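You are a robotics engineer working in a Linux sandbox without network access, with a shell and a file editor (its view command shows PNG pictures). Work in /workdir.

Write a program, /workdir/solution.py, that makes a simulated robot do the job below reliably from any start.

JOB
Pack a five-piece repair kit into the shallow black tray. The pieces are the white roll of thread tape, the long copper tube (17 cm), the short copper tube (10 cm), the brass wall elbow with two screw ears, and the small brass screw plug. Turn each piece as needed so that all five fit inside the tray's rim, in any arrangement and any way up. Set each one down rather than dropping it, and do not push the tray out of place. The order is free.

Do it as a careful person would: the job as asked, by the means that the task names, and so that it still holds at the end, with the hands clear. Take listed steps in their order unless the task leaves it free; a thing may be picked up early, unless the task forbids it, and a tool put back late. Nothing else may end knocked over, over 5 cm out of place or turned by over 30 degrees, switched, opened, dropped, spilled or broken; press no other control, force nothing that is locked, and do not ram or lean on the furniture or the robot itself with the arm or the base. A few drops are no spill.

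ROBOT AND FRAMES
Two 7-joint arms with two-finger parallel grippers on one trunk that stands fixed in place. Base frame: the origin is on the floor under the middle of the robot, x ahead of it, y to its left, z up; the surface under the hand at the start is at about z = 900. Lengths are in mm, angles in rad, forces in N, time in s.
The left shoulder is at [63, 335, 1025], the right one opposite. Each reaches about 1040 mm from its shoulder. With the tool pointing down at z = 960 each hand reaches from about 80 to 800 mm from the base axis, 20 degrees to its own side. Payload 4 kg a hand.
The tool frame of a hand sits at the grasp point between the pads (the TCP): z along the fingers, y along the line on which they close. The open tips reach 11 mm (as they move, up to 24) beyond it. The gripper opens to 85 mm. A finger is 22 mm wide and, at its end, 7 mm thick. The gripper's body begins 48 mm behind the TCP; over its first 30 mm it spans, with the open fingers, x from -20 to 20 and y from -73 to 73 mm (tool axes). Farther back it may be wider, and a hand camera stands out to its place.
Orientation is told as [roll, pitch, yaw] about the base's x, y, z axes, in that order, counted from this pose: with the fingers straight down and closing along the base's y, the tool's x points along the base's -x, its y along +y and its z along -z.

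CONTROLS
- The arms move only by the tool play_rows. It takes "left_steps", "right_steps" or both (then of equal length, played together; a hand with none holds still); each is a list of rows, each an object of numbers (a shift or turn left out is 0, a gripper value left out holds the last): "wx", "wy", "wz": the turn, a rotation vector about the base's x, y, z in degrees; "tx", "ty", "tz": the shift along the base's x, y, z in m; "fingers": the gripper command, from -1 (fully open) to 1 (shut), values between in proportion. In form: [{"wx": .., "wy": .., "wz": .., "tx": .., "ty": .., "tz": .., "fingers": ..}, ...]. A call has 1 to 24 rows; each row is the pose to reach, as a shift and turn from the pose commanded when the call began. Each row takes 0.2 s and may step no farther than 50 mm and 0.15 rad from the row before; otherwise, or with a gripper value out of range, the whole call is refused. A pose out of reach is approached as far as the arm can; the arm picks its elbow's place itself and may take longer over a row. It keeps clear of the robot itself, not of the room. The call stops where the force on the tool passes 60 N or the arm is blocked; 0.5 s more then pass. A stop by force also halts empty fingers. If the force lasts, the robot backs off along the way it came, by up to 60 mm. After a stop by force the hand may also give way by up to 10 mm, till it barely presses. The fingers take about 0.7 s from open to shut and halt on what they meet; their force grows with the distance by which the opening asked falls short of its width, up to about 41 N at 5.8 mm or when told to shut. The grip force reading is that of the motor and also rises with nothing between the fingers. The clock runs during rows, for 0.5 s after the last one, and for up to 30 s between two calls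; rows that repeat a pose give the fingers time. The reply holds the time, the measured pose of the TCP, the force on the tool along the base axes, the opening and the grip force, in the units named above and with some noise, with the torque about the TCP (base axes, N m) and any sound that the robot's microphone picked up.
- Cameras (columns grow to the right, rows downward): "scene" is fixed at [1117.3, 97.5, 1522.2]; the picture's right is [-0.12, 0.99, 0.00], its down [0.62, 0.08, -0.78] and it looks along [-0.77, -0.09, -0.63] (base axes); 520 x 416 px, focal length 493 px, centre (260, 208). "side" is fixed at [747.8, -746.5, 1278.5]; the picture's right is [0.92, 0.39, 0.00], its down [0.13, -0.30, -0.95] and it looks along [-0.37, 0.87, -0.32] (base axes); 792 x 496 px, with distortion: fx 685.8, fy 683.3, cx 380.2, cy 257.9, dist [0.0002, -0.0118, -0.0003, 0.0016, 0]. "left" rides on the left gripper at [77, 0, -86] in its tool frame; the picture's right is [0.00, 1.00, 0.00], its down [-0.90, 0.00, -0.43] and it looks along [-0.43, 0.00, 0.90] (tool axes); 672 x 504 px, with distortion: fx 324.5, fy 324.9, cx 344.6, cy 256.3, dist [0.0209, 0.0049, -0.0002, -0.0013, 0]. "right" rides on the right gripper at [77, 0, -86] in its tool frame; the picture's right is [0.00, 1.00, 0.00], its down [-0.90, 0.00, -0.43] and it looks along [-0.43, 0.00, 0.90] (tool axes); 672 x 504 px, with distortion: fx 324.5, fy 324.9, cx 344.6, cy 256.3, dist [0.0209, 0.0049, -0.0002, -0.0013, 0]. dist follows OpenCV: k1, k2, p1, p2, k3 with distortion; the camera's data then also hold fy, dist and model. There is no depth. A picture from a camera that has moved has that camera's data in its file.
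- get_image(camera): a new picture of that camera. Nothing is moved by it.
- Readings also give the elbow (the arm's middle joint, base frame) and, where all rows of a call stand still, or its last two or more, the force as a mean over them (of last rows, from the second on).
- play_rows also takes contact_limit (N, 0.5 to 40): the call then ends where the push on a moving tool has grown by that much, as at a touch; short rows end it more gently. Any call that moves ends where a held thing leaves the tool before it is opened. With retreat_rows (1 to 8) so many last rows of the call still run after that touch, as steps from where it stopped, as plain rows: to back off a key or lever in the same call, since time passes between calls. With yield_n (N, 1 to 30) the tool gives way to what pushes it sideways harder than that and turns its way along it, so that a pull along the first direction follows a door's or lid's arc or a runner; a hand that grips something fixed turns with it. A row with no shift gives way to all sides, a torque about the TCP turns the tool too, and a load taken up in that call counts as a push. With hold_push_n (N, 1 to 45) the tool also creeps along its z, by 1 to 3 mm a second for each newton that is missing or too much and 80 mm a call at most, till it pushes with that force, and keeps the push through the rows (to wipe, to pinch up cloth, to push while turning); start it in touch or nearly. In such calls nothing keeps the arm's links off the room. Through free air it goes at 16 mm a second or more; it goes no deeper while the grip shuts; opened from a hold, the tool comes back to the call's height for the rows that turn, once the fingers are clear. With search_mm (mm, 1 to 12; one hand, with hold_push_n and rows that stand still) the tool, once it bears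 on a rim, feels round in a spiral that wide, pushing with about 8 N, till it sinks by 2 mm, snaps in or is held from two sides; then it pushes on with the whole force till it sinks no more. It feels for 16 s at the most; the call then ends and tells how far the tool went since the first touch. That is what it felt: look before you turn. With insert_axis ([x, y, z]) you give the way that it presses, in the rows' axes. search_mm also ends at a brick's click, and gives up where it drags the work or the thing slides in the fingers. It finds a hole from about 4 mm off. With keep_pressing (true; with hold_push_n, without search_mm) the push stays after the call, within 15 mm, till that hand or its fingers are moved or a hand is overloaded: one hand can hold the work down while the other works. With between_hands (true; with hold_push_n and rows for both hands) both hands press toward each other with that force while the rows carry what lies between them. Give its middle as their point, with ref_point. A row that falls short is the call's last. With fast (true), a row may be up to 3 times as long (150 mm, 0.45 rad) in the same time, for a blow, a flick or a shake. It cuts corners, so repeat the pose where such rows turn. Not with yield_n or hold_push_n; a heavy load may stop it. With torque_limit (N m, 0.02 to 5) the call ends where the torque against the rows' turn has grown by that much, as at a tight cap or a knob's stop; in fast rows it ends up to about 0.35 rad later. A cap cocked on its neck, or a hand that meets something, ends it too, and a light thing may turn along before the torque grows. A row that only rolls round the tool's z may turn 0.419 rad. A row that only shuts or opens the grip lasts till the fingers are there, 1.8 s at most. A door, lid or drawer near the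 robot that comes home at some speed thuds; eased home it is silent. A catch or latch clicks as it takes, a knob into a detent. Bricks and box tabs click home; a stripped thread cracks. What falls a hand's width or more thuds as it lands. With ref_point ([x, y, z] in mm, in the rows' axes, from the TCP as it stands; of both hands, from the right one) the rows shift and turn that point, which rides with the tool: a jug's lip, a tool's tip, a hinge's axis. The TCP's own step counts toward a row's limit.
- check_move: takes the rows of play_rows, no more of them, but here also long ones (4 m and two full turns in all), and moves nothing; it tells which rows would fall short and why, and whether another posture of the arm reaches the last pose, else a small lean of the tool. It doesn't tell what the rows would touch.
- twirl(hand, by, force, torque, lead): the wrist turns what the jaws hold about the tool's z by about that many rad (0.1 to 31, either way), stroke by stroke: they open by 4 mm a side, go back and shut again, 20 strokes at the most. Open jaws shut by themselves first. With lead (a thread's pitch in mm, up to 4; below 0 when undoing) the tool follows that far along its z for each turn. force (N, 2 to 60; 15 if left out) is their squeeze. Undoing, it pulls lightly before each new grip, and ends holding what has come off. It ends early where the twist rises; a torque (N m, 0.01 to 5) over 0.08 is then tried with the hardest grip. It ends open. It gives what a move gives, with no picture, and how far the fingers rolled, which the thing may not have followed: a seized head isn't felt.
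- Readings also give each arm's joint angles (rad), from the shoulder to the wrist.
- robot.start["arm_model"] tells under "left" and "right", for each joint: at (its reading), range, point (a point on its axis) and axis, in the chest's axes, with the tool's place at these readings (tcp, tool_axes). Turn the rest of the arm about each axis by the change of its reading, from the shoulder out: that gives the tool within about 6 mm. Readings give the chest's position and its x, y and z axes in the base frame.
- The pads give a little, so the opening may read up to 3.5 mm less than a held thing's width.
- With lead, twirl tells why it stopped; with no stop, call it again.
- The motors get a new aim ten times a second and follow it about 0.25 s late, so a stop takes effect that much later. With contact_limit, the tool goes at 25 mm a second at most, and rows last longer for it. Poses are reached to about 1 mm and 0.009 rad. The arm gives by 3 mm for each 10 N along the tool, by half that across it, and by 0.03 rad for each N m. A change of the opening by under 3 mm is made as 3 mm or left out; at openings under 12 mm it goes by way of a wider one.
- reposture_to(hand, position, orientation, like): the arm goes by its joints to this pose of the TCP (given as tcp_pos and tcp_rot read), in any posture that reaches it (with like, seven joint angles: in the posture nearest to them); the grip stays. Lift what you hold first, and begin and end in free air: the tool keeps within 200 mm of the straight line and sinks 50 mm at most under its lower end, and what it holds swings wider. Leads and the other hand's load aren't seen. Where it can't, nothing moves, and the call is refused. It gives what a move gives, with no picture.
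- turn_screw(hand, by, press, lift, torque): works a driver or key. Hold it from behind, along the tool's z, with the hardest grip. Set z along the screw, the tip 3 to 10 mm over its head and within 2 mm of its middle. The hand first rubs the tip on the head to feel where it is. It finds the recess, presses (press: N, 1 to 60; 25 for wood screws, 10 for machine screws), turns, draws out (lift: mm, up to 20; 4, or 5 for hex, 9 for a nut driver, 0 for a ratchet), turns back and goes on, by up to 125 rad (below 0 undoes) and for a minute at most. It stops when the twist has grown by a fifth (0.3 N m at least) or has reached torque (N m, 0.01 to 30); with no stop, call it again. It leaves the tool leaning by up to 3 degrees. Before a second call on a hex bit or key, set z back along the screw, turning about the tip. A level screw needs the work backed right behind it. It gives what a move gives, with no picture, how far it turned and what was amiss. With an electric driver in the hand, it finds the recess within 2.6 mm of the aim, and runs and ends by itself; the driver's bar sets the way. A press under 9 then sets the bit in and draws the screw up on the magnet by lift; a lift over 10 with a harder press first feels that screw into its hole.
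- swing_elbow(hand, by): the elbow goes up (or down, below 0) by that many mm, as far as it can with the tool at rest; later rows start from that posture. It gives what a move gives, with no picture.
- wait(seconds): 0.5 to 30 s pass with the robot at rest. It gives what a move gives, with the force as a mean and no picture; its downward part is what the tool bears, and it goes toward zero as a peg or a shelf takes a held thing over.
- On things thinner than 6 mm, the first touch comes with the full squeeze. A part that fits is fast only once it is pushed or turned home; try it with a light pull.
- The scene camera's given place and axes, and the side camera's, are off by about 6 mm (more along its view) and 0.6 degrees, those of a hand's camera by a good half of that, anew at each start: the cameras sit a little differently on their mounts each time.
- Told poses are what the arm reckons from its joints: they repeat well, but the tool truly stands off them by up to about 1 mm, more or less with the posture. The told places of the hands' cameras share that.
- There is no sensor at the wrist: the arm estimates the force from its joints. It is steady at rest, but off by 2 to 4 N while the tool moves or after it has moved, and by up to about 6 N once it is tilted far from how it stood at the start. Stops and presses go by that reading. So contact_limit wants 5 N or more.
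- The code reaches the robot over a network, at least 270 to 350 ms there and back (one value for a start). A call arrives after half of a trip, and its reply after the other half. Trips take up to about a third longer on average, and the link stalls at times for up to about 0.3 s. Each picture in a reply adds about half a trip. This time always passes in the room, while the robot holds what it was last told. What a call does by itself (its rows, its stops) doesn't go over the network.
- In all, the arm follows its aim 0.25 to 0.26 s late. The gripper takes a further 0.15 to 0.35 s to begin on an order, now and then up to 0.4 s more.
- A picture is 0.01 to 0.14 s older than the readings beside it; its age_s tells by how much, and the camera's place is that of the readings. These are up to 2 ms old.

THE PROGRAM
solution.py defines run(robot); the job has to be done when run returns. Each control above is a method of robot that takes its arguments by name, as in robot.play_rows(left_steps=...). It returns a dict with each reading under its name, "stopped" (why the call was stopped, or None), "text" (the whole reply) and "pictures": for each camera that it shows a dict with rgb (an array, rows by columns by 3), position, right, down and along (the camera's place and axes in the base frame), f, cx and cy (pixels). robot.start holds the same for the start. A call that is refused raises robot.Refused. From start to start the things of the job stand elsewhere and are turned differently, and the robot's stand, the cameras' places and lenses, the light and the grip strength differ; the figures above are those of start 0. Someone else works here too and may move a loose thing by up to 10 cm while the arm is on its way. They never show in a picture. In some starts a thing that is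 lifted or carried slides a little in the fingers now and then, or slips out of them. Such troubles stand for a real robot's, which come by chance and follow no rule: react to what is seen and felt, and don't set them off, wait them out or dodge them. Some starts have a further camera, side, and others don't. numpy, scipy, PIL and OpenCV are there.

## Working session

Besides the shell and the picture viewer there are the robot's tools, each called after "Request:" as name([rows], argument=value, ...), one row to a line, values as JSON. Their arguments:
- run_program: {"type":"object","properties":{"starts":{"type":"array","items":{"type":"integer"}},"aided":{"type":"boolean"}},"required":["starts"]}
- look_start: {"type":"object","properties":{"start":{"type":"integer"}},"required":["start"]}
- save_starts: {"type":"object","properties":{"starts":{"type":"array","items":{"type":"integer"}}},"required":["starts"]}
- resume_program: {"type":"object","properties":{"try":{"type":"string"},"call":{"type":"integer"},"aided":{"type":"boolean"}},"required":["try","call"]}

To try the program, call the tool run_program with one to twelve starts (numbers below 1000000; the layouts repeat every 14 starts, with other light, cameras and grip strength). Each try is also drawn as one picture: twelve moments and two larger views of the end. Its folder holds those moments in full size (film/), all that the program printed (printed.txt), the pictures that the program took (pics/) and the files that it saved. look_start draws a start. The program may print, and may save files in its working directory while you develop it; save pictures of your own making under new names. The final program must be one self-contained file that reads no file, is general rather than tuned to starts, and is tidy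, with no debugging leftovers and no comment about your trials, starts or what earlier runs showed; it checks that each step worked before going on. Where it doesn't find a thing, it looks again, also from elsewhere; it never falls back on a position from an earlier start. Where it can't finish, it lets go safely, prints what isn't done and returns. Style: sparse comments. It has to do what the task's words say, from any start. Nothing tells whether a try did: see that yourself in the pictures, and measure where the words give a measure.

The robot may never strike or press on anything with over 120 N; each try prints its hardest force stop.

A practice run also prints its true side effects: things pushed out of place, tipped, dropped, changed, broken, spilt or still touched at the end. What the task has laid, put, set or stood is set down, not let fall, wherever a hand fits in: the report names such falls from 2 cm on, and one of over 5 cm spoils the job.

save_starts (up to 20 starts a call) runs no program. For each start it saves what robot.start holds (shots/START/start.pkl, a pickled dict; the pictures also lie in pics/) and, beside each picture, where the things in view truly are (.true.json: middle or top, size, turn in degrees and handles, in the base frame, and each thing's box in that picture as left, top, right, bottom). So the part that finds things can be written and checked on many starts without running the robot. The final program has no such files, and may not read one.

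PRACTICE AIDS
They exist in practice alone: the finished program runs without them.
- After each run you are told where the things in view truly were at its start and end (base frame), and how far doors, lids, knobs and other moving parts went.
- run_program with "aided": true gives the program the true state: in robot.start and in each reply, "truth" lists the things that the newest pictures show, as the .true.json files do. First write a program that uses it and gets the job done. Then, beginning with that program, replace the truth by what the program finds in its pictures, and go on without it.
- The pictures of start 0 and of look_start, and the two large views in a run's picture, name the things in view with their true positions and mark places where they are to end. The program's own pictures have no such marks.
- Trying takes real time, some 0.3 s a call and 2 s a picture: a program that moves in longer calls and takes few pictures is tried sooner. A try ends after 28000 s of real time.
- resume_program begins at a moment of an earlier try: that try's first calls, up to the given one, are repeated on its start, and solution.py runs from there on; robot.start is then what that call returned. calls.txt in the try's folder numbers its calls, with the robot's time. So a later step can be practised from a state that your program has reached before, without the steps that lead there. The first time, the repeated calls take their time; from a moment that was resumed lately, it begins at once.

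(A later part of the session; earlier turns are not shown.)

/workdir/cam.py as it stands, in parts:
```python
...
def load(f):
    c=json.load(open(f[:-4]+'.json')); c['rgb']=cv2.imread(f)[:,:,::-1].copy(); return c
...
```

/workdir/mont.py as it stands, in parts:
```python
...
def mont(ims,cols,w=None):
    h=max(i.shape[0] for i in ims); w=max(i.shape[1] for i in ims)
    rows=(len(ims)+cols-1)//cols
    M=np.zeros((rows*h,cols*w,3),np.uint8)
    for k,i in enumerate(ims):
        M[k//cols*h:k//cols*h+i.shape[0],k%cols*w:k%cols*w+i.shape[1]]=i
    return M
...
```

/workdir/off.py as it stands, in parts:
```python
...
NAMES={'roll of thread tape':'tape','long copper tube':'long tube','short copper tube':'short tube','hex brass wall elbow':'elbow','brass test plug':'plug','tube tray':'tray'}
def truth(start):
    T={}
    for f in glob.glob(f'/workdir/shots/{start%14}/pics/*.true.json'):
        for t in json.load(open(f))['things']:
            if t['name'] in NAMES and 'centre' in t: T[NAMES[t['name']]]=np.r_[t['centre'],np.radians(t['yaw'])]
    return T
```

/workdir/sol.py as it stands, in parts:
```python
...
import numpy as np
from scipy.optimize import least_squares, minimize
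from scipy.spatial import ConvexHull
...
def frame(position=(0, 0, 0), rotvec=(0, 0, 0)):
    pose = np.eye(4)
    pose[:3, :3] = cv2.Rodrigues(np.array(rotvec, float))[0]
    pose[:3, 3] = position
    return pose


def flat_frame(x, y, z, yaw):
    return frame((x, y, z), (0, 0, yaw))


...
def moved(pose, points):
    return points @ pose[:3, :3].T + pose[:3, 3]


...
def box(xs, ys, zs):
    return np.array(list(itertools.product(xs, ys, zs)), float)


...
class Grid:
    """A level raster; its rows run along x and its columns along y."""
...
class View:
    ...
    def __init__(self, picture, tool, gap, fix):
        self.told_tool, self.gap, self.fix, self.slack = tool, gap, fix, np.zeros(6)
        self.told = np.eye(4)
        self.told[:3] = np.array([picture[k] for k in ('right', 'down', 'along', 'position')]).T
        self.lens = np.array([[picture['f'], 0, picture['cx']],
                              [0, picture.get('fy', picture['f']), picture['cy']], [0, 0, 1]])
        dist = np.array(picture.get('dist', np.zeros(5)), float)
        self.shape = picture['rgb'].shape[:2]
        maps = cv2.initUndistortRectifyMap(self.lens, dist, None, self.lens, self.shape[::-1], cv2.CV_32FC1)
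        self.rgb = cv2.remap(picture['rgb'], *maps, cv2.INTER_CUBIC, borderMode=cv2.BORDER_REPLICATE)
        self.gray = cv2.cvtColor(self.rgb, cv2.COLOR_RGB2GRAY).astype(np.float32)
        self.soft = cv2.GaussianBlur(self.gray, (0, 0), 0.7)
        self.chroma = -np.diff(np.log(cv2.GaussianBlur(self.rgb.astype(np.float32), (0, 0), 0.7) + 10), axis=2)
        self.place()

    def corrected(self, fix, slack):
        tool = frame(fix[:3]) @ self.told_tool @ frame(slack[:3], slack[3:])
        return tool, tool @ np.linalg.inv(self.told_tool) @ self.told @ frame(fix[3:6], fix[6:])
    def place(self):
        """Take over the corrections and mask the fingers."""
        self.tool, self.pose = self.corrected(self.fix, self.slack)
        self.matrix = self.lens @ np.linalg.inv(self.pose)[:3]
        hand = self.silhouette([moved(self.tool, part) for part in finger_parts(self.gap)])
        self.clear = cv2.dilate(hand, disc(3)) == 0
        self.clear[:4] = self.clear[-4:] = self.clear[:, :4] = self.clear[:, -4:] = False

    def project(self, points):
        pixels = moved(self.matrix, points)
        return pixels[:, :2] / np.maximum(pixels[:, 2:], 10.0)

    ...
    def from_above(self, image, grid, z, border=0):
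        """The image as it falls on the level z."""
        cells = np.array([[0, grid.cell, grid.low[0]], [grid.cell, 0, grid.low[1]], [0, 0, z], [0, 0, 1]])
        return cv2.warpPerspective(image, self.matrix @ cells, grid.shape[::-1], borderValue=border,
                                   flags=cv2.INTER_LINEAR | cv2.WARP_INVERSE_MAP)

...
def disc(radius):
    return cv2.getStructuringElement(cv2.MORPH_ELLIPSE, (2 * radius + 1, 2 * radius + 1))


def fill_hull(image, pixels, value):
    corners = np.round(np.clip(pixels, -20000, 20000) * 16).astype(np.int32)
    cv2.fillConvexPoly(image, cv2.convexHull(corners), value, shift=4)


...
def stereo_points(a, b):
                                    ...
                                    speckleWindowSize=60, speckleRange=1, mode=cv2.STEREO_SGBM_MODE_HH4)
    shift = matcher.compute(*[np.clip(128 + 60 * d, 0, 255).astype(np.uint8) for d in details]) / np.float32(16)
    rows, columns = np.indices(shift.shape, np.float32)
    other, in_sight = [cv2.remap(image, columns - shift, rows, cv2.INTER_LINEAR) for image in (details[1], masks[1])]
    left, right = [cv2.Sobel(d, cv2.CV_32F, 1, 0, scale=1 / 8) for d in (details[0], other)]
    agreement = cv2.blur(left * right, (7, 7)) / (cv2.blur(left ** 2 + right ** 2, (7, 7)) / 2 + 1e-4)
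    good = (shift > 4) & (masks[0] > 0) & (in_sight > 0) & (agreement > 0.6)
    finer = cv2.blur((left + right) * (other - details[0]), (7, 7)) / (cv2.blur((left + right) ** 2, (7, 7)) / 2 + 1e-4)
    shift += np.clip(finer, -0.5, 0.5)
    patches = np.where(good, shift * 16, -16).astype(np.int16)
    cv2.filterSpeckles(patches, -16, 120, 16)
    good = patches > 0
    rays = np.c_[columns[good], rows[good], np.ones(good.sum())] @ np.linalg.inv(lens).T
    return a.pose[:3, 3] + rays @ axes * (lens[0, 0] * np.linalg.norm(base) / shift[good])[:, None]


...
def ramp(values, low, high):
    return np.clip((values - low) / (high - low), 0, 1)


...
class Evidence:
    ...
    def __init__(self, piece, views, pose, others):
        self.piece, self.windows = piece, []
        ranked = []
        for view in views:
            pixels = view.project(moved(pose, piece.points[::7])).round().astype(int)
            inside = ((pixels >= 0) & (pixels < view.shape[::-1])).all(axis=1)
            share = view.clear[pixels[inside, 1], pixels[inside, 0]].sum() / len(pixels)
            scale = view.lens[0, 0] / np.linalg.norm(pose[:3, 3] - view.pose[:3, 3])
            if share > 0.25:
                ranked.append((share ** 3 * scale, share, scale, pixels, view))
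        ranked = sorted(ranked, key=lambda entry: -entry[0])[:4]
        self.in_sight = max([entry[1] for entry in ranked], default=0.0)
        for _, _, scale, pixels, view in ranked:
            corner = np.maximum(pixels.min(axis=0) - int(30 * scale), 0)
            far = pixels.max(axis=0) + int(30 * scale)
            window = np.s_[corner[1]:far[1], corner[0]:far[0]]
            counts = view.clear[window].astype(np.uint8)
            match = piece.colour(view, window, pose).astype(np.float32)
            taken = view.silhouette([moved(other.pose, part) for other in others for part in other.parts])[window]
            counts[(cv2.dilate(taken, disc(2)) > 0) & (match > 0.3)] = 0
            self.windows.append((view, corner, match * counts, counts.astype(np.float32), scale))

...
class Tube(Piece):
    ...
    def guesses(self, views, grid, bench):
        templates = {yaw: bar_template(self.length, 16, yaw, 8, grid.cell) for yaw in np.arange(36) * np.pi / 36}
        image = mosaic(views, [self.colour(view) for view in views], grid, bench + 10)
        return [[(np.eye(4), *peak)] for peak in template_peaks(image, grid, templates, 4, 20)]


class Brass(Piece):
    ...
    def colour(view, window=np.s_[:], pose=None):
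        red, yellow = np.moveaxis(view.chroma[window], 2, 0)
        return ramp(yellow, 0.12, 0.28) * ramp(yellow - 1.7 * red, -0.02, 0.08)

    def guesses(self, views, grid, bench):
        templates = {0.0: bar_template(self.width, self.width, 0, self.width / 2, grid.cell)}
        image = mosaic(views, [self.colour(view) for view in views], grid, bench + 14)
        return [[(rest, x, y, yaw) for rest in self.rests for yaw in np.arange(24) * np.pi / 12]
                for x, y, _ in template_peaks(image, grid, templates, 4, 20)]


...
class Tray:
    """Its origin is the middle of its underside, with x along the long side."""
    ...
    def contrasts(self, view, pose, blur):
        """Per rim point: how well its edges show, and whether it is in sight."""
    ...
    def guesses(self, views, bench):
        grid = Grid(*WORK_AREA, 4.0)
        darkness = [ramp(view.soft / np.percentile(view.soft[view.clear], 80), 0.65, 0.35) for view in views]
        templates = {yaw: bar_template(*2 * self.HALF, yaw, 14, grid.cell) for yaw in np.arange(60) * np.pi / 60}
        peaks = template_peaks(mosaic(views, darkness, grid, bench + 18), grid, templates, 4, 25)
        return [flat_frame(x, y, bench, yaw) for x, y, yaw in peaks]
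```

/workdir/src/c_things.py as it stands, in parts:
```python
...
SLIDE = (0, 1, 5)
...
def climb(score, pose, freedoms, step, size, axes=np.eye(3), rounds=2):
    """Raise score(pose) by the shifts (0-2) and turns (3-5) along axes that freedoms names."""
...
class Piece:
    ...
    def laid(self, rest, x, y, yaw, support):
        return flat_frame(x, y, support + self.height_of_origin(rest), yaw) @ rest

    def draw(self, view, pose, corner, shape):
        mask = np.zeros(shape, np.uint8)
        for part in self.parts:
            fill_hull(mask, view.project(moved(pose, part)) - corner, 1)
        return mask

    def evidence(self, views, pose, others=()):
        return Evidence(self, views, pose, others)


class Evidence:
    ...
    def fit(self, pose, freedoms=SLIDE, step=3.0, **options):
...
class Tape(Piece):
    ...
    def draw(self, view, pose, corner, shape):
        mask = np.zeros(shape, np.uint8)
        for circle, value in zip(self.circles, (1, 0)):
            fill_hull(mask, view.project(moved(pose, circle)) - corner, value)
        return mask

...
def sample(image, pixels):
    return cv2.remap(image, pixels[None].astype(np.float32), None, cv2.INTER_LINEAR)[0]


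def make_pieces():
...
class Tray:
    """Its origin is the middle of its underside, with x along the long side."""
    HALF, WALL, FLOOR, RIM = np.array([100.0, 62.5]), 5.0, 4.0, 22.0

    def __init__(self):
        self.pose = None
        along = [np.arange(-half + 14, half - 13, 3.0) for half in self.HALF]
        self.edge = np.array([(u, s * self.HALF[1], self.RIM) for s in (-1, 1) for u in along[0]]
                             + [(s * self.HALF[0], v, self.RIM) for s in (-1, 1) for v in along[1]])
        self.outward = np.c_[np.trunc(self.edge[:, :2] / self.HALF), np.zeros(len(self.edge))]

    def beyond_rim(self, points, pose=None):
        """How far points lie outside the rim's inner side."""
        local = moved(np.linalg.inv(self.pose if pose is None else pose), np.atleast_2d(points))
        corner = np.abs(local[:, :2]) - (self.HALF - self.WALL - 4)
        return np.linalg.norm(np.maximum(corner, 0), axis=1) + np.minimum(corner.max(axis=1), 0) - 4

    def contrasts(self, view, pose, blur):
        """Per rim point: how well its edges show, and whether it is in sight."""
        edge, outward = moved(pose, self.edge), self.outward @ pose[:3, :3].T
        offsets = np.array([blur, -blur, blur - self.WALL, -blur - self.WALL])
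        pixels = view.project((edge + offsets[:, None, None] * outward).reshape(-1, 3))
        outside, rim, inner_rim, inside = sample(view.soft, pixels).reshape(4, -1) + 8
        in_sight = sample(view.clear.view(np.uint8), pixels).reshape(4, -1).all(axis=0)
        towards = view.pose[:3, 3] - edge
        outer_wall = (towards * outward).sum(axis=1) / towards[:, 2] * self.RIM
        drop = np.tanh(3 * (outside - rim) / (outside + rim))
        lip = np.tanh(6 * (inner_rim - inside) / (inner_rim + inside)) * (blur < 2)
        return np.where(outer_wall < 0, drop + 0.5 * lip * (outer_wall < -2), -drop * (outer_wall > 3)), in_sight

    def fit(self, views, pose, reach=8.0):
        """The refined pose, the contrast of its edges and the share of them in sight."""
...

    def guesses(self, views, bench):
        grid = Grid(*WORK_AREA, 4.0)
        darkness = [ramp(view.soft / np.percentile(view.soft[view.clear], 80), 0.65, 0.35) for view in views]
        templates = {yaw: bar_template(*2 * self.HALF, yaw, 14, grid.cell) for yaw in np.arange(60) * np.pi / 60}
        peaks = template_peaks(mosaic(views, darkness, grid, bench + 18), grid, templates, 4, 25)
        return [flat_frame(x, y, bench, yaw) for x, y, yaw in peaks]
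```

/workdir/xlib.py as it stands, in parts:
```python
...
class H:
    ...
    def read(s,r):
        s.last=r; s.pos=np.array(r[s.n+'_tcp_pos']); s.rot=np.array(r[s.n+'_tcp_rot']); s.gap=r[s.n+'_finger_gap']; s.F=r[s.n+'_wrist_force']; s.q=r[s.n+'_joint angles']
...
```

```bash
cd /workdir; cat t4.py; cat t5.py; cat t2.py; cat mont.py; ls runs/004_start2/pics runs/006_start0/pics; cat shots/2/pics/000_scene.true.json | head -c 2500
```

```text
from off import *
import sys
def prep(run):
    V,m=survey(run); b=S.calibrate(V,list(m.values()))
    for h in m:
        W=[v for v in V if h in v.name]; c=S.colour_cast(W)
        for v in W: v.chroma-=c
    pickle.dump((V,m,b),open(run+'/V.pkl','wb'))
if len(sys.argv)>1:
    for run in sorted(glob.glob('runs/006*'))+['runs/004_start2']: prep(run)
P=S.make_pieces(); tray=S.Tray(); g=S.Grid(*S.WORK_AREA,2.0)
print([(p.name,len(p.points),len(getattr(p,'rests',[]))) for p in P]); print(np.array([r[2,:3] for r in P[3].rests]))
for run in sorted(glob.glob('runs/006*')):
    V,m,b=pickle.load(open(run+'/V.pkl','rb')); T=truth(int(run.split('start')[1])); print(run); t=time.time()
    r=[tray.fit(V,q) for q in tray.guesses(V,b)]; r.sort(key=lambda x:-x[1]); print(' tray',r[0][0][:2,3]-T['tray'][:2],round(np.degrees(S.wrapped(S.heading(r[0][0][:,0])-T['tray'][3],np.pi)),1),np.array([x[1] for x in r]),round(time.time()-t,1))
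    done=[]
    for p in P:
        t=time.time(); res=[]
        for group in p.guesses(V,g,b):
            poses=[p.laid(*q,b) for q in group]; ev=p.evidence(V,poses[0],done)
            poses.sort(key=lambda q:-ev.overlap(q)); fits=[ev.fit(q,rounds=1) for q in poses[:5]]; q=max(fits,key=ev.quality); res.append((ev.quality(q),q))
        res.sort(key=lambda x:-x[0]); p.pose=res[0][1]; done.append(p)
        print(' ',p.name,p.pose[:2,3]-T[p.name][:2],round(np.degrees(S.wrapped(S.heading(p.pose[:,0])-T[p.name][3],np.pi/2)),1),p.pose[2,2].round(2),np.array([x[0] for x in res]),round(time.time()-t,1))
from off import *
V,m,b=pickle.load(open('runs/004_start2/V.pkl','rb')); print(b,m); T=truth(2); N={v.name:v for v in V}
P=S.make_pieces(); tray=S.Tray(); ims=[]
def show(p,v,pose,half=75,sc=2.6):
    c=v.project(pose[None,:3,3])[0].astype(int)-half; w=np.s_[c[1]:c[1]+2*half,c[0]:c[0]+2*half]
    out=[]
    for im in (v.rgb[w][:,:,::-1],cv2.cvtColor((p.colour(v,w,pose)*255).astype(np.uint8),cv2.COLOR_GRAY2BGR)):
        im=cv2.resize(im,None,fx=sc,fy=sc,interpolation=cv2.INTER_CUBIC)
        for part in p.parts: cv2.polylines(im,[cv2.convexHull(((v.project(S.moved(pose,part))-c+.5)*sc-.5).round().astype(np.int32))],True,(0,0,255))
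        out.append(im)
    return out
e=P[3]; W=[N[k] for k in ['031_left','035_left','039_left','042_left']]
q=e.laid(np.eye(4),*T['elbow'][[0,1,3]],b); q=max([q,q@S.frame(rotvec=(0,0,np.pi))],key=e.evidence(W,q).quality); ev=e.evidence(W,q); q=ev.fit(q); print(q[:3,3],ev.quality(q))
A=[show(e,v,q) for v in W]; ims=[a[0] for a in A]+[a[1] for a in A]
A=mont(ims,4)
W=[N['065_right'],N['069_right']]; q=S.flat_frame(*T['tray'][:2],b,T['tray'][3]); q2=tray.fit(W,q); print(q2[0][:3,3],q[:3,3],q2[1:]); B=[]
for v in W:
    im=(255*(v.rgb[:,:,::-1]/255.)**.5).astype(np.uint8); sc=1.7; im=cv2.resize(im,None,fx=sc,fy=sc,interpolation=cv2.INTER_CUBIC)
    for pts,col in ((tray.edge,(0,0,255)),(tray.edge-5*tray.outward,(0,255,255)),(tray.edge-(0,0,22),(0,255,0)),(tray.edge-5*tray.outward-(0,0,18),(255,0,0))):
        for x in (v.project(S.moved(q,pts[::2]))+.5)*sc-.5: cv2.circle(im,tuple(x.round().astype(int)),1,col)
    B.append(im[130:680,250:1030])
cv2.imwrite('pics/m1.png',np.vstack([A,mont(B,2)]))
from off import *
ims=[]
for run in sorted(glob.glob('runs/006*')):
    V,m=survey(run); t=time.time(); b=S.calibrate(V,list(m.values())); print(run,round(b,2),*[np.r_[x[:6],x[6:]*1000] for x in m.values()],round(time.time()-t,1))
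    pickle.dump((V,m,b),open(run+'/V.pkl','wb'))
    g=S.Grid(*S.WORK_AREA,2); H=np.full(g.shape,-99.); t=time.time()
    for h in m:
        W=[v for v in V if h in v.name][1:]
        for k in range(3):
            P=S.stereo_points(W[2*k],W[2*k+1]); c=np.round(g.to_cells(P)).astype(int); ok=(c>=0).all(1)&(c<g.shape).all(1)
            np.maximum.at(H,tuple(c[ok].T),P[ok,2]-b)
    print(time.time()-t)
    im=cv2.applyColorMap((np.sqrt(np.clip(H+2,0,240)/240)*255).astype(np.uint8),cv2.COLORMAP_TURBO); im[H<-20]=0; ims.append(im)
cv2.imwrite('pics/m1.png',mont(ims,2))
import cv2,numpy as np,sys
def mont(ims,cols,w=None):
    h=max(i.shape[0] for i in ims); w=max(i.shape[1] for i in ims)
    rows=(len(ims)+cols-1)//cols
    M=np.zeros((rows*h,cols*w,3),np.uint8)
    for k,i in enumerate(ims):
        M[k//cols*h:k//cols*h+i.shape[0],k%cols*w:k%cols*w+i.shape[1]]=i
    return M
if __name__=='__main__':
    out=sys.argv[1]; cols=int(sys.argv[2]); sc=float(sys.argv[3])
    ims=[cv2.resize(cv2.imread(f),None,fx=sc,fy=sc,interpolation=cv2.INTER_AREA if sc<1 else cv2.INTER_CUBIC) for f in sys.argv[4:]]
    cv2.imwrite(out,mont(ims,cols))
runs/004_start2/pics:
000_left.json
000_left.png
000_right.json
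000_right.png
000_scene.json
000_scene.png
000_side.json
000_side.png
007_left.json
007_left.png
010_left.json
010_left.png
013_left.json
013_left.png
016_left.json
016_left.png
021_left.json
021_left.png
025_left.json
025_left.png
031_left.json
031_left.png
035_left.json
035_left.png
039_left.json
039_left.png
042_left.json
042_left.png
046_left.json
046_left.png
051_left.json
051_left.png
056_right.json
056_right.png
060_right.json
060_right.png
065_right.json
065_right.png
069_right.json
069_right.png

runs/006_start0/pics:
000_left.json
000_left.png
000_right.json
000_right.png
000_scene.json
000_scene.png
000_side.json
000_side.png
004_left.json
004_left.png
005_right.json
005_right.png
008_left.json
008_left.png
009_right.json
009_right.png
013_left.json
013_left.png
014_right.json
014_right.png
018_left.json
018_left.png
019_right.json
019_right.png
023_left.json
023_left.png
024_right.json
024_right.png
027_left.json
027_left.png
028_right.json
028_right.png
{"time_s": 0.0, "things": [{"name": "roll of thread tape", "centre": [566.0, 67.0, 907.0], "size": [50.0, 50.0, 15.0], "yaw": 118.0, "tilt": 0, "foot_top_z": [900.0, 915.0], "box": [323, 266, 352, 293]}, {"name": "tube tray", "top": [437.0, 7.0, 904.0], "size": [190.0, 115.0], "yaw": 99.0}, {"name": "long copper tube", "centre": [413.0, 255.0, 908.0], "size": [170.0, 16.0, 16.0], "yaw": -88.0, "tilt": 0, "foot_top_z": [900.0, 916.0], "box": [308, 175, 357, 217]}, {"name": "short copper tube", "centre": [414.0, 396.0, 908.0], "size": [100.0, 16.0, 16.0], "yaw": 31.0, "tilt": 0, "foot_top_z": [900.0, 916.0], "box": [348, 163, 391, 175]}, {"name": "hex brass wall elbow", "centre": [498.0, 192.0, 916.0], "size": [59.0, 42.0, 32.0], "yaw": 156.0, "tilt": 0, "foot_top_z": [900.0, 931.0], "box": [336, 215, 359, 241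]}, {"name": "brass test plug", "centre": [587.0, -181.0, 913.0], "size": [19.0, 19.0, 26.0], "yaw": -141.0, "tilt": 0, "foot_top_z": [900.0, 926.0], "box": [244, 368, 257, 387]}, {"name": "tube tray", "centre": [437.0, 7.0, 911.0], "size": [200.0, 125.0, 22.0], "yaw": 99.0, "tilt": 0, "foot_top_z": [900.0, 922.0], "box": [207, 214, 319, 310]}, {"name": "sanding block", "centre": [430.0, -330.0, 915.0], "size": [110.0, 62.0, 30.0], "yaw": -85.0, "tilt": 0, "foot_top_z": [900.0, 930.0], "box": [62, 334, 150, 416]}, {"name": "scale power key", "centre": [685.0, 170.0, 947.0], "handles": [[685.0, 170.0, 949.0]], "moves": "slides", "axis": [0.0, 0.0, -1.0], "now": -0.0, "shut_open": [0.0, 2.0], "box": [424, 265, 435, 274]}, {"name": "tare key", "centre": [685.0, 125.0, 947.0], "handles": [[685.0, 125.0, 949.0]], "moves": "slides", "axis": [0.0, 0.0, -1.0], "now": -0.0, "shut_open": [0.0, 2.0], "box": [411, 279, 423, 289]}, {"name": "new copper end cap", "centre": [650.0, -81.0, 911.0], "size": [18.0, 18.0, 15.0], "yaw": 110.0, "tilt": 0, "foot_top_z": [904.0, 919.0], "box": [319, 354, 330, 369]}, {"name": "sample key", "centre": [685.0, 78.0, 947.0], "handles": [[685.0, 78.0, 949.0]], "moves": "slides", "axis": [0.0, 0.0, -1.0], "now": -0.0, "shut_open": [0.0, 2.0], "box": [397, 295, 409, 305]}, {"name": "new copper end cap", "centre": [658.0, -59.0, 911.0], "size": [18.0, 18.0, 15.0], "yaw": 60.0, "tilt": 0, "foot_top_z": [904.0, 919.0], "box": [331, 348, 343, 361]}, {"name": "hand cup brush", "centre": [545.0, -343.0, 912.0], "size": [152.0, 25.0, 25.0], "yaw": 82.0, "tilt": 9, "foot_top_z": [896.0, 928.0], "box": [174, 401, 194, 416]}, {"name": "tin of e
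```

View /workdir/start0/pics/000_scene.png

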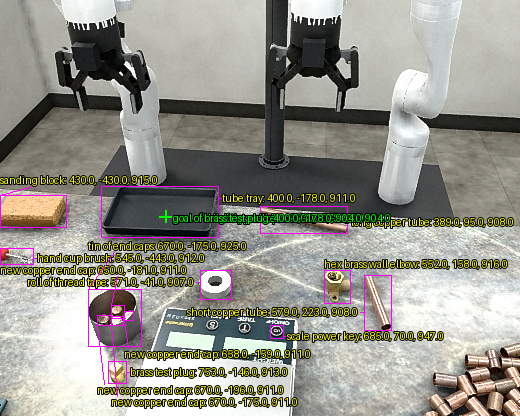

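```bash
cd /workdir; cat > t6.py <<'EOF'
from off import *
V,m,b=pickle.load(open('runs/004_start2/V.pkl','rb')); T=truth(2); N={v.name:v for v in V}
W=[N['065_right'],N['069_right']]; q=S.flat_frame(*T['tray'][:2],b,T['tray'][3])
for v in W: print(S.moved(np.linalg.inv(q),v.pose[None,:3,3]))
g=S.Grid((-115,-78),(115,78),0.25); ims=[]
for v in W:
    M=v.matrix; v.matrix=M@q
    im=v.from_above(v.rgb,g,22.0)[:,:,::-1]; v.matrix=M
    im=(255*(im/255.)**.5).astype(np.uint8).copy()
    for u in (-100,-95,95,100): cv2.line(im,(250,int((u+115)*4)),(300,int((u+115)*4)),(0,0,255))
    for u in (-62.5,-57.5,57.5,62.5): cv2.line(im,(int((u+78)*4),400),(int((u+78)*4),450),(0,0,255))
    ims.append(im)
cv2.imwrite('pics/m1.png',mont(ims,2))
EOF
python3 t6.py
```

```text
[[ -1.53   0.14 210.7 ]]
[[ 96.44  -0.37 218.68]]
```

View /workdir/pics/m1.png

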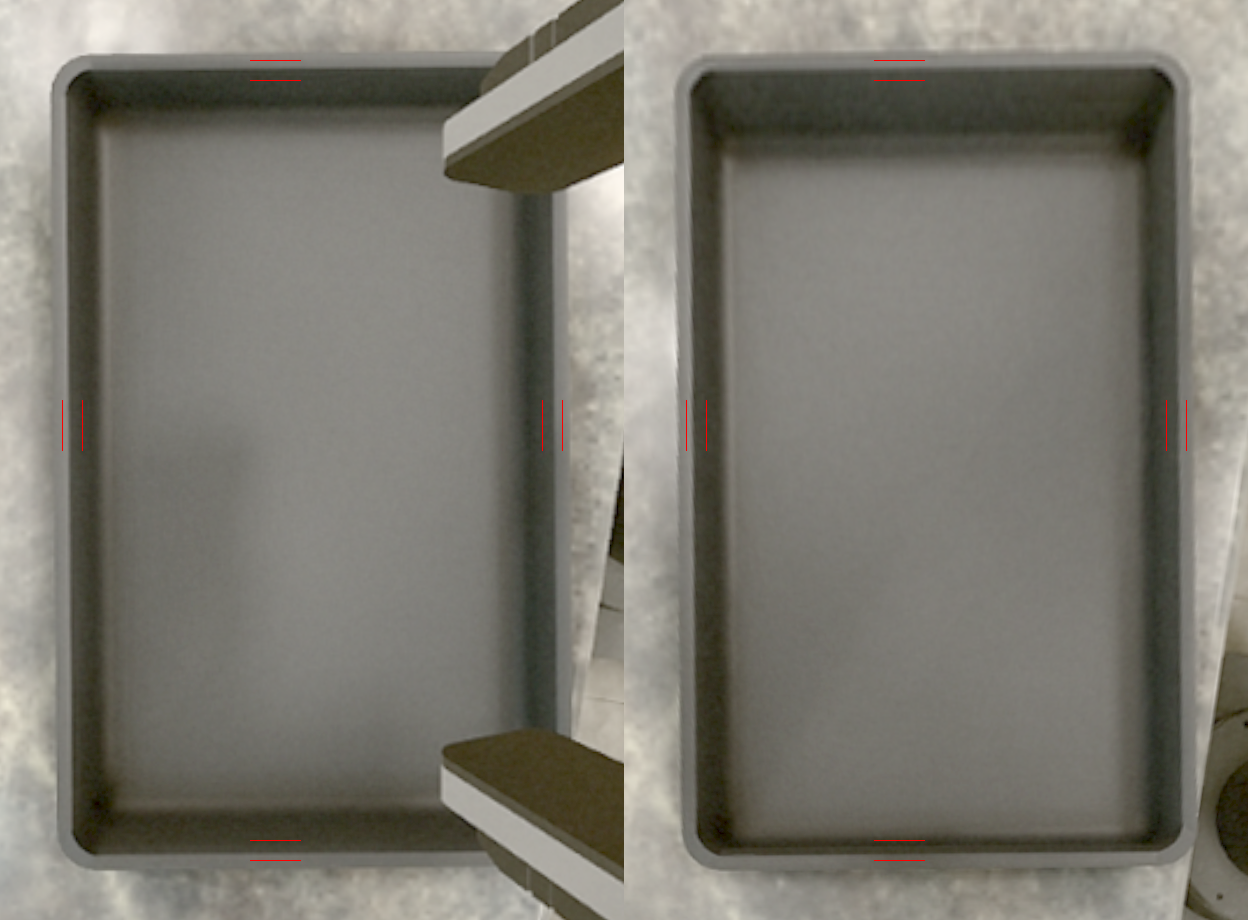

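```bash
cd /workdir; python3 - <<'EOF'
s=open('src/c_things.py').read()
s=s.replace("HALF, WALL, FLOOR, RIM = np.array([100.0, 62.5]), 5.0, 4.0, 22.0","HALF, INNER, WALL, FLOOR, RIM = np.array([102.0, 64.5]), np.array([95.0, 57.5]), 3.8, 4.0, 22.0")
s=s.replace("(self.HALF - self.WALL - 4)","(self.INNER - 4)")
open('src/c_things.py','w').write(s)
EOF
cat > t7.py <<'EOF'
from off import *
# chroma scatter for each piece, and background
P=S.make_pieces(); ims=[]; crops=[]
for run,st in [('runs/004_start2',2)]+[(r,int(r.split('start')[1])) for r in sorted(glob.glob('runs/006*'))]:
    V,m,b=pickle.load(open(run+'/V.pkl','rb')); T=truth(st)
    im=np.zeros((300,300,3),np.uint8)
    cv2.line(im,(60,0),(60,300),(90,90,90)); cv2.line(im,(0,240),(300,240),(90,90,90))
    def plot(ch,col):
        x=(60+ch[:,0]*250).astype(int).clip(0,299); y=(240-ch[:,1]*250).astype(int).clip(0,299); im[y,x]=col
    for v in V[2:]:
        k=v.clear&(v.soft>0.5*np.percentile(v.soft,80)); 
        gm=np.zeros(v.shape,np.uint8); S.fill_hull(gm,v.project(S.box((390,520),(-100,400),[b])),1); k&=gm>0
        plot(v.chroma[k][::40],(110,110,110))
    for p,col in ((P[0],(0,0,255)),(P[3],(0,255,255)),(P[4],(0,255,0))):
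        q=p.laid(np.eye(4),*T[p.name][[0,1,3]],b)
        if p is P[3]: q=max([q,q@S.frame(rotvec=(0,0,np.pi))],key=p.evidence(V,q).quality)
        ev=p.evidence(V,q); q=ev.fit(q)
        for v,*_ in ev.windows:
            k=(cv2.erode(p.draw(v,q,0,v.shape),S.disc(1))>0)&v.clear; plot(v.chroma[k][::max(1,k.sum()//400)],col)
        if p in P[3:]:
            v=ev.windows[0][0]; c=v.project(q[None,:3,3])[0]; sc=ev.windows[0][4]
            crops.append(cv2.resize(cv2.getRectSubPix(v.rgb[:,:,::-1].copy(),(int(70*sc),)*2,tuple(c)),(150,150),interpolation=cv2.INTER_CUBIC))
    ims.append(im)
cv2.imwrite('pics/m1.png',np.vstack([mont(ims,5),mont(crops,10)]))
EOF
python3 t7.py
```

```text
(no output)
```

View /workdir/pics/m1.png

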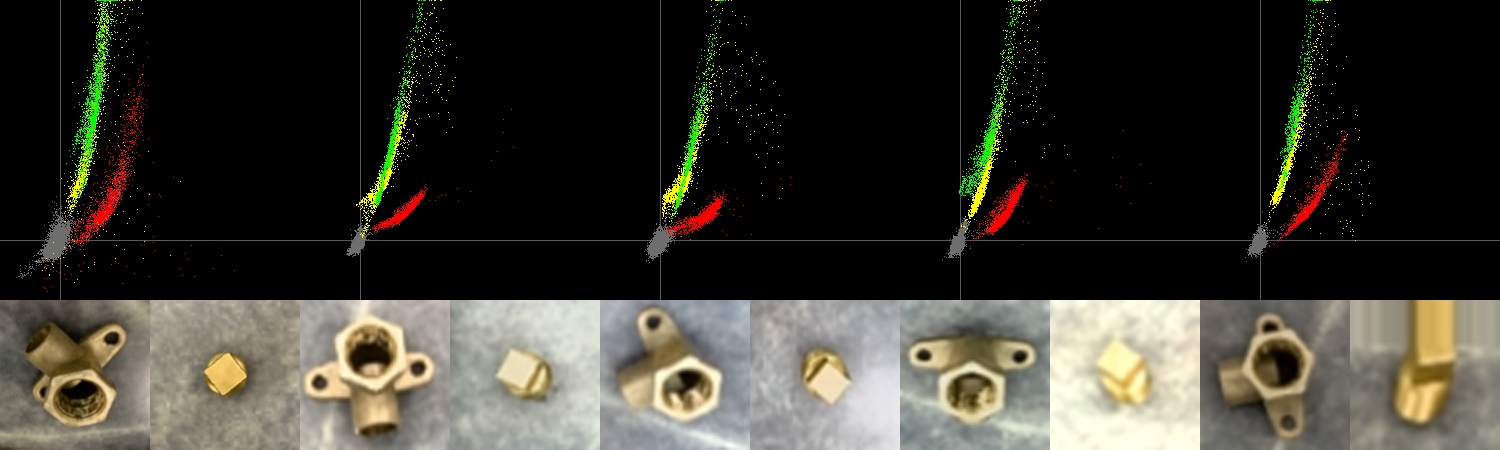

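```bash
cd /workdir; python3 - <<'EOF'
s=open('src/c_things.py').read()
s=s.replace("""        return ramp(yellow, 0.12, 0.28) * ramp(yellow - 1.7 * red, -0.02, 0.08)
""","""        match = ramp(yellow * np.minimum(view.soft[window] / view.level, 1), 0.07, 0.15) \\
            * ramp(0.3 * np.sqrt(np.abs(yellow)) - red, -0.03, 0.01)
        return np.maximum(match, binary_fill_holes(match > 0.5) & (match <= 0.5))
""")
s=s.replace("ramp(view.soft / np.percentile(view.soft[view.clear], 80), 0.65, 0.35)","ramp(view.soft / view.level, 0.65, 0.35)")
s=s.replace("""            counts[(cv2.dilate(taken, disc(2)) > 0) & (match > 0.3)] = 0
""","""            counts[cv2.dilate(taken, disc(2)) > 0] = 0
""")
open('src/c_things.py','w').write(s)
s=open('src/b_view.py').read()
s=s.replace("""        self.place()

    def corrected""","""        self.place()
        self.level = np.percentile(self.soft[self.clear], 80)

    def corrected""")
open('src/b_view.py','w').write(s)
s=open('src/a_head.py').read()
s=s.replace("from scipy.optimize","from scipy.ndimage import binary_fill_holes\nfrom scipy.optimize")
open('src/a_head.py','w').write(s)
EOF
python3 t4.py 1
cat > t8.py <<'EOF'
from off import *
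src=open('sol.py').read()
for sign in ('+=','-=','+= 0*'):
    ns={}; exec(src.replace('shift += np.clip','shift '+sign+' np.clip').replace('@dataclass',''),ns); out=[]
    for run in sorted(glob.glob('runs/006*')):
        V,m,b=pickle.load(open(run+'/V.pkl','rb')); W=[v for v in V if 'left' in v.name][1:]
        P=ns['stereo_points'](W[4],W[5]); z=P[:,2]-b; z=z[(abs(z)<8)&(P[:,0]>390)]; out.append((z.mean(),z.std()))
    print(sign,np.array(out).ravel())
d=pickle.load(open('shots/0/start.pkl','rb')); print(list(d)); print(d['arm_model']['left']); print([d[k] for k in d if 'chest' in k])
EOF
python3 t8.py
```

```text
[('long tube', 4342, 0), ('short tube', 2699, 0), ('tape', 2997, 0), ('elbow', 3919, 12), ('plug', 1159, 12)]
[[ 0.    0.    1.  ]
 [-0.09  0.97  0.24]
 [-0.    0.   -1.  ]
 [-0.79 -0.52 -0.33]
 [ 0.79 -0.52 -0.33]
 [ 0.36 -0.63 -0.69]
 [-0.36 -0.63 -0.69]
 [ 0.87 -0.   -0.49]
 [-0.87  0.   -0.49]
 [ 0.   -1.    0.  ]
 [-0.6  -0.69  0.4 ]
 [ 0.6  -0.69  0.4 ]]
runs/006_start0
 tray [ 4.14 -4.03] -0.1 [0.4  0.13 0.12 0.02] 0.6
  long tube [-0.08  0.74] 0.1 1.0 [0.94 0.93 0.93 0.93] 0.6
  short tube [-0.56  0.19] 0.2 1.0 [0.86 0.   0.   0.  ] 0.5
  tape [-0.12  0.07] 17.9 1.0 [0.92 0.42 0.39 0.  ] 0.1
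  elbow [ 0.36 -2.56] 0.3 1.0 [0.89 0.88 0.7  0.44] 0.9
  plug [-1.93 -1.87] 25.4 -1.0 [0.88 0.   0.   0.  ] 0.5
runs/006_start13
 tray [3.08 2.94] 0.2 [0.46 0.09 0.06 0.03] 0.5
  long tube [-0.56 -0.22] -0.1 1.0 [0.91 0.91 0.9  0.78] 0.5
  short tube [-0.51  0.31] -0.0 1.0 [0.93 0.   0.   0.  ] 0.5
  tape [0.22 0.08] -3.6 1.0 [0.93 0.48 0.44 0.  ] 0.1
  elbow [-1.43  1.82] 1.3 1.0 [0.88 0.76 0.67 0.37] 1.0
  plug [-0.35  0.55] -0.4 1.0 [0.91 0.   0.   0.  ] 0.5
runs/006_start6
 tray [-0.55 -0.18] -0.1 [0.49 0.12 0.12 0.11] 0.5
  long tube [-0.43 -0.11] -0.5 1.0 [0.94 0.94 0.93 0.92] 0.5
  short tube [ 0.2  -0.27] -0.2 1.0 [0.94 0.   0.   0.  ] 0.4
  tape [-0.02 -0.35] 20.2 1.0 [0.83 0.   0.   0.  ] 0.1
  elbow [-2.66  0.47] -0.8 1.0 [0.85 0.67 0.46 0.36] 0.8
  plug [-1.14 -0.09] 5.6 1.0 [0.91 0.51 0.37 0.  ] 0.4
runs/006_start7
 tray [-0.08  0.02] 0.1 [0.53 0.39 0.16 0.16] 0.5
  long tube [-0.12  0.1 ] -0.4 1.0 [0.93 0.92 0.91 0.58] 0.5
  short tube [-0.38 -0.24] -0.1 1.0 [0.93 0.92 0.   0.  ] 0.5
  tape [-0.07  0.31] -22.3 1.0 [0.92 0.37 0.06 0.  ] 0.1
  elbow [-2.66 -0.  ] -1.1 1.0 [0.92 0.74 0.74 0.59] 1.0
  plug [-1.1   0.86] 18.7 1.0 [0.93 0.   0.   0.  ] 0.5
+= [-0.25  1.87  0.2   2.32 -0.24  1.8  -0.21  1.97]
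-= [ 2.58  3.33 -2.1   2.74  1.98  2.97  2.56  2.22]
+= 0* [ 1.26  1.86 -0.91  1.87  0.89  1.52  1.17  1.3 ]
['stopped', 'text', 'time', 'left_tcp_pos', 'left_tcp_rot', 'left_wrist_force', 'left_wrist_torque', 'left_finger_gap', 'left_finger_force', 'left_joint angles', 'left_elbow', 'right_tcp_pos', 'right_tcp_rot', 'right_wrist_force', 'right_wrist_torque', 'right_finger_gap', 'right_finger_force', 'right_joint angles', 'right_elbow', 'chest position', 'chest axes', 'pictures', 'arm_model']
{'at': [0.56845, 0.17331, -0.10838, 1.35752, 0.0178, 1.61111, 2.46458], 'range': [[-3.05433, 3.05433], [-2.19911, 2.19911], [-3.05433, 3.05433], [0.03491, 2.53073], [-3.05433, 3.05433], [-2.04204, 2.04204], [-3.05433, 3.05433]], 'point': [[60.0, 330.0, -128.4], [62.9, 334.5, 0.0], [96.9, 320.4, 207.2], [123.5, 295.9, 414.6], [282.1, 160.9, 423.2], [364.7, 94.6, 427.6], [364.6, 94.3, 260.1]], 'axis': [[0.0, 0.0, -1.0], [0.5383, 0.8428, 0.0], [0.1453, -0.0928, 0.985], [0.6249, 0.7805, -0.0187], [0.7804, -0.6239, 0.041], [0.6245, 0.781, -0.0009], [-0.0001, -0.0011, -1.0]], 'slides': [False, False, False, False, False, False, False], 'tcp': [364.6, 94.2, 118.1], 'tool_axes': [[-1.0, -0.0026, 0.0001], [-0.0026, 1.0, -0.0011], [-0.0001, -0.0011, -1.0]]}
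[[0.0, 0.0, 1024.8], [[1.0, -0.0002, 0.0], [0.0002, 1.0, 0.0], [0.0, 0.0, 1.0]]]
```

```bash
cd /workdir; cat > t9.py <<'EOF'
from off import *
tray=S.Tray(); ims=[]
for st in (0,13):
    V,m,b=pickle.load(open(f'runs/006_start{st}/V.pkl','rb')); T=truth(st); q=S.flat_frame(*T['tray'][:2],b,T['tray'][3])
    r=tray.fit(V,q,2); G=tray.guesses(V,b); print(r[0][:2,3]-q[:2,3],r[1:],[g[:2,3]-q[:2,3] for g in G])
    sh=[tray.contrasts(v,q,1.)[1].mean() for v in V]
    for k in np.argsort(sh)[::-1][:4]:
        v=V[k]; c=v.project(q[None,:3,3])[0]; sc=1.2
        im=(255*(v.rgb[:,:,::-1]/255.)**.6).astype(np.uint8); im=cv2.resize(cv2.getRectSubPix(im,(280,280),tuple(c)),None,fx=sc,fy=sc,interpolation=cv2.INTER_CUBIC)
        val,ins=tray.contrasts(v,q,1.2)
        for x,w in list(zip((v.project(S.moved(q,tray.edge))-c+140)*sc-.5,val))[::3]: cv2.circle(im,tuple(x.round().astype(int)),1,(0,255,0) if w>.15 else (0,0,255) if w<-.05 else (255,255,0))
        ims.append(im)
cv2.imwrite('pics/m1.png',mont(ims,4))
EOF
python3 t9.py
```

```text
[ 0.61 -0.08] (np.float64(0.4151977289259678), np.float64(1.0)) [array([4., 2.]), array([-140.,  398.]), array([-176.,  362.]), array([-176.,  -14.])]
[0.6  0.53] (np.float64(0.5244623819986979), np.float64(1.0)) [array([ 3., -1.]), array([ -57., -509.]), array([-161.,  315.]), array([495., 819.])]
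```

View /workdir/pics/m1.png

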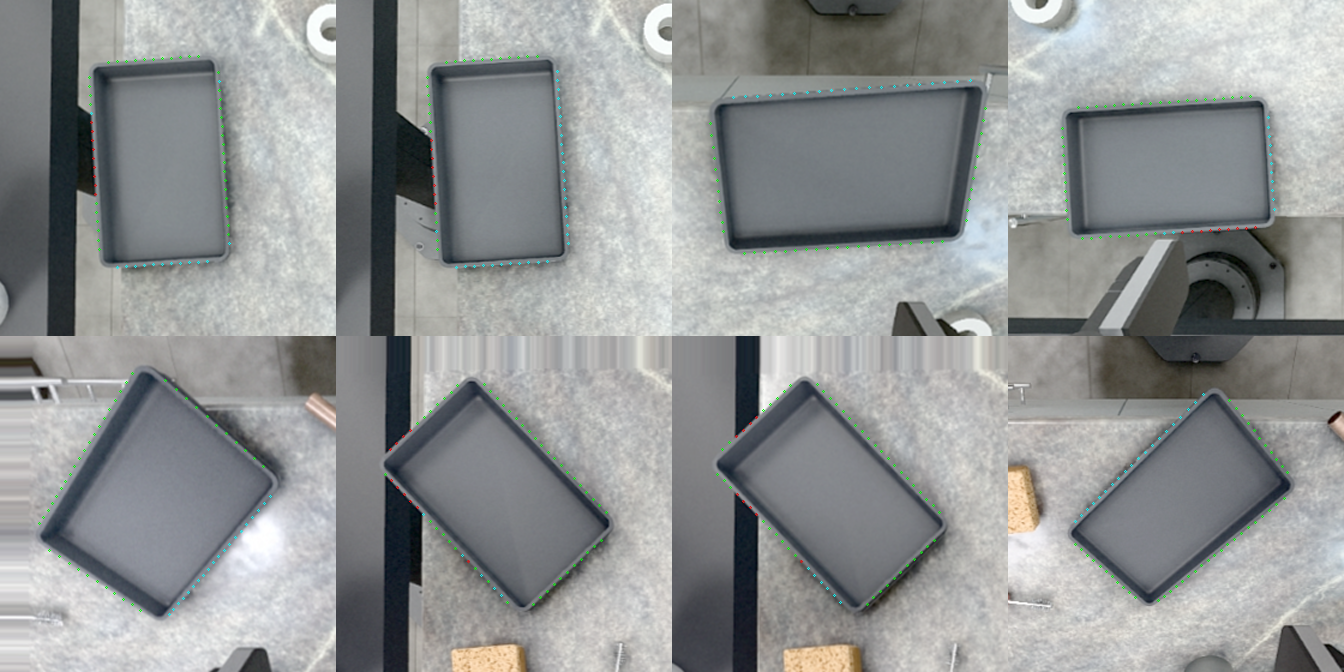

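```bash
cd /workdir; python3 - <<'EOF'
s=open('src/c_things.py').read()
a=s.index("    def contrasts(self"); b=s.index("    def guesses(self, views, bench):")
s=s[:a]+'''    def contrasts(self, view, pose):
        """Per rim point: how well the rim's two edges show, and whether they are in sight."""
        edge, outward = moved(pose, self.edge), self.outward @ pose[:3, :3].T
        offsets = np.array([1.2, -1.2, 1.2 - self.WALL, -1.2 - self.WALL])
        pixels = view.project((edge + offsets[:, None, None] * outward).reshape(-1, 3))
        outside, rim, inner_rim, inside = sample(view.soft, pixels).reshape(4, -1) + 8
        in_sight = sample(view.clear.view(np.uint8), pixels).reshape(4, -1).all(axis=0)
        towards = view.pose[:3, 3] - edge
        outer_wall = (towards * outward).sum(axis=1) / towards[:, 2] * self.RIM
        drop = np.tanh(3 * (outside - rim) / (outside + rim))
        lip = np.tanh(6 * (inner_rim - inside) / (inner_rim + inside))
        return drop * ((outer_wall < 4) * 1.0 - (outer_wall > 9)) + lip * (outer_wall < 0), in_sight

    def fit(self, views, pose, reach):
        """The pose refined within reach, the contrast of its edges and the share of them in sight."""
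        def agreement(candidate):
            return sum(np.dot(*self.contrasts(view, candidate)) for view in views)

        shares = [self.contrasts(view, pose)[1].mean() for view in views]
        views = [views[k] for k in np.argsort(shares)[::-1][:4]]
        steps = np.arange(-reach, reach + 1, 2.0)
        pose = max((pose @ flat_frame(u, v, 0, turn) for u in steps for v in steps
                    for turn in np.array([-1, 0, 1]) * reach / 300), key=agreement)
        pose = climb(agreement, pose, SLIDE, 1.0, 100.0)
        values, in_sight = map(np.concatenate, zip(*[self.contrasts(view, pose) for view in views]))
        return pose, values[in_sight].sum() / max(in_sight.sum(), 1), max(shares)

'''+s[b:]
open('src/c_things.py','w').write(s)
EOF
sed -i 's/tray.fit(V,q) for/tray.fit(V,q,8) for/' t4.py; python3 t4.py | grep tray
```

```text
 tray [3.4  3.86] -0.1 [0.69 0.18 0.17 0.16] 0.6
 tray [0.72 0.78] -0.2 [0.77 0.15 0.13 0.08] 0.6
 tray [-0.52 -0.2 ] -0.1 [0.77 0.18 0.17 0.16] 0.6
 tray [ 0.49 -0.14] 0.1 [0.77 0.58 0.42 0.22] 0.5
```

```bash
cd /workdir; python3 - <<'EOF'
s=open('src/c_things.py').read()
s=s.replace('''        shares = [self.contrasts(view, pose)[1].mean() for view in views]
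        views = [views[k] for k in np.argsort(shares)[::-1][:4]]
        steps = np.arange(-reach, reach + 1, 2.0)
        pose = max((pose @ flat_frame(u, v, 0, turn) for u in steps for v in steps
                    for turn in np.array([-1, 0, 1]) * reach / 300), key=agreement)
        pose = climb(agreement, pose, SLIDE, 1.0, 100.0)
''','''        shares = np.array([self.contrasts(view, pose)[1].mean() for view in views])
        offsets = np.array([np.linalg.norm(view.pose[:2, 3] - pose[:2, 3]) for view in views])
        views = [views[k] for k in np.argsort(offsets / 500 - shares)[:4]]
        steps = np.arange(-reach, reach + 1, 2.0)
        starts = sorted((pose @ flat_frame(u, v, 0, turn) for u in steps for v in steps
                         for turn in np.array([-1, 0, 1]) * reach / 300), key=agreement)[-6:]
        pose = max((climb(agreement, start, SLIDE, 1.0, 100.0) for start in starts), key=agreement)
''').replace("        return drop * ((outer_wall < 4) * 1.0 - (outer_wall > 9)) + lip * (outer_wall < 0), in_sight","""        both = np.maximum(np.minimum(drop, lip), 0)
        return drop * ((outer_wall < 4) * 1.0 - (outer_wall > 9)) + (lip + 2 * both) * (outer_wall < 0), in_sight""")
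open('src/c_things.py','w').write(s)
EOF
python3 t4.py | grep tray
```

```text
 tray [2.91 0.27] -0.2 [1.19 0.24 0.22 0.21] 1.1
 tray [1.27 1.09] -0.9 [1.05 0.24 0.17 0.13] 1.1
 tray [-0.66  0.09] -0.1 [1.15 0.25 0.24 0.2 ] 1.2
 tray [ 0.19 -2.61] -0.1 [1.28 0.94 0.43 0.3 ] 1.1
```

```bash
cd /workdir; cat > t6.py <<'EOF'
from off import *
ims=[]; tray=S.Tray()
for st in (0,7):
    V,m,b=pickle.load(open(f'runs/006_start{st}/V.pkl','rb')); T=truth(st); q=S.flat_frame(*T['tray'][:2],b,T['tray'][3])
    sh=np.array([tray.contrasts(v,q)[1].mean()-np.linalg.norm(v.pose[:2,3]-q[:2,3])/500 for v in V])
    g=S.Grid((-115,-78),(115,78),0.5)
    for k in np.argsort(-sh)[:4]:
        v=V[k]; print(v.name,S.moved(np.linalg.inv(q),v.pose[None,:3,3]),tray.fit([v],q,2)[0][:2,3]-q[:2,3],tray.fit([v],q,8)[0][:2,3]-q[:2,3])
        M=v.matrix; v.matrix=M@q
        im=v.from_above(v.rgb,g,22.0)[:,:,::-1]; v.matrix=M
        im=(255*(im/255.)**.6).astype(np.uint8).copy()
        for u in (-102,-98.2,98.2,102): cv2.line(im,(130,int((u+115)*2)),(150,int((u+115)*2)),(0,0,255))
        for u in (-64.5,-60.7,60.7,64.5): cv2.line(im,(int((u+78)*2),200),(int((u+78)*2),225),(0,0,255))
        ims.append(im)
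cv2.imwrite('pics/m1.png',mont(ims,4))
print({tuple(t['size']) for f in glob.glob('shots/*/pics/*.true.json') for t in json.load(open(f))['things'] if t['name'] in NAMES})
EOF
python3 t6.py
```

```text
000_right [[ 60.11 -94.89 321.9 ]] [-0.24  0.1 ] [-0.22  0.1 ]
028_right [[ 96.21 -14.31 406.08]] [2.92 0.28] [2.93 0.31]
009_right [[127.72 106.52 406.36]] [ 4.78 -4.49] [ 3.62 -4.36]
024_right [[145.8  -18.55 406.45]] [ 0.4  -0.09] [ 0.42 -0.08]
028_right [[168.06 -89.2  404.86]] [-3.02 -0.13] [-3.14 -2.97]
009_right [[188.97  37.98 404.46]] [ 1.   -2.62] [ 1.04 -2.64]
005_right [[189.44  88.29 404.55]] [ 1.   -2.58] [ 1.1  -2.57]
024_right [[218.36 -89.06 404.4 ]] [-2.94 -0.19] [-2.95 -0.16]
{(19.0, 19.0, 26.0), (50.0, 50.0, 15.0), (100.0, 16.0, 16.0), (200.0, 125.0, 22.0), (190.0, 115.0), (59.0, 42.0, 32.0), (170.0, 16.0, 16.0)}
```

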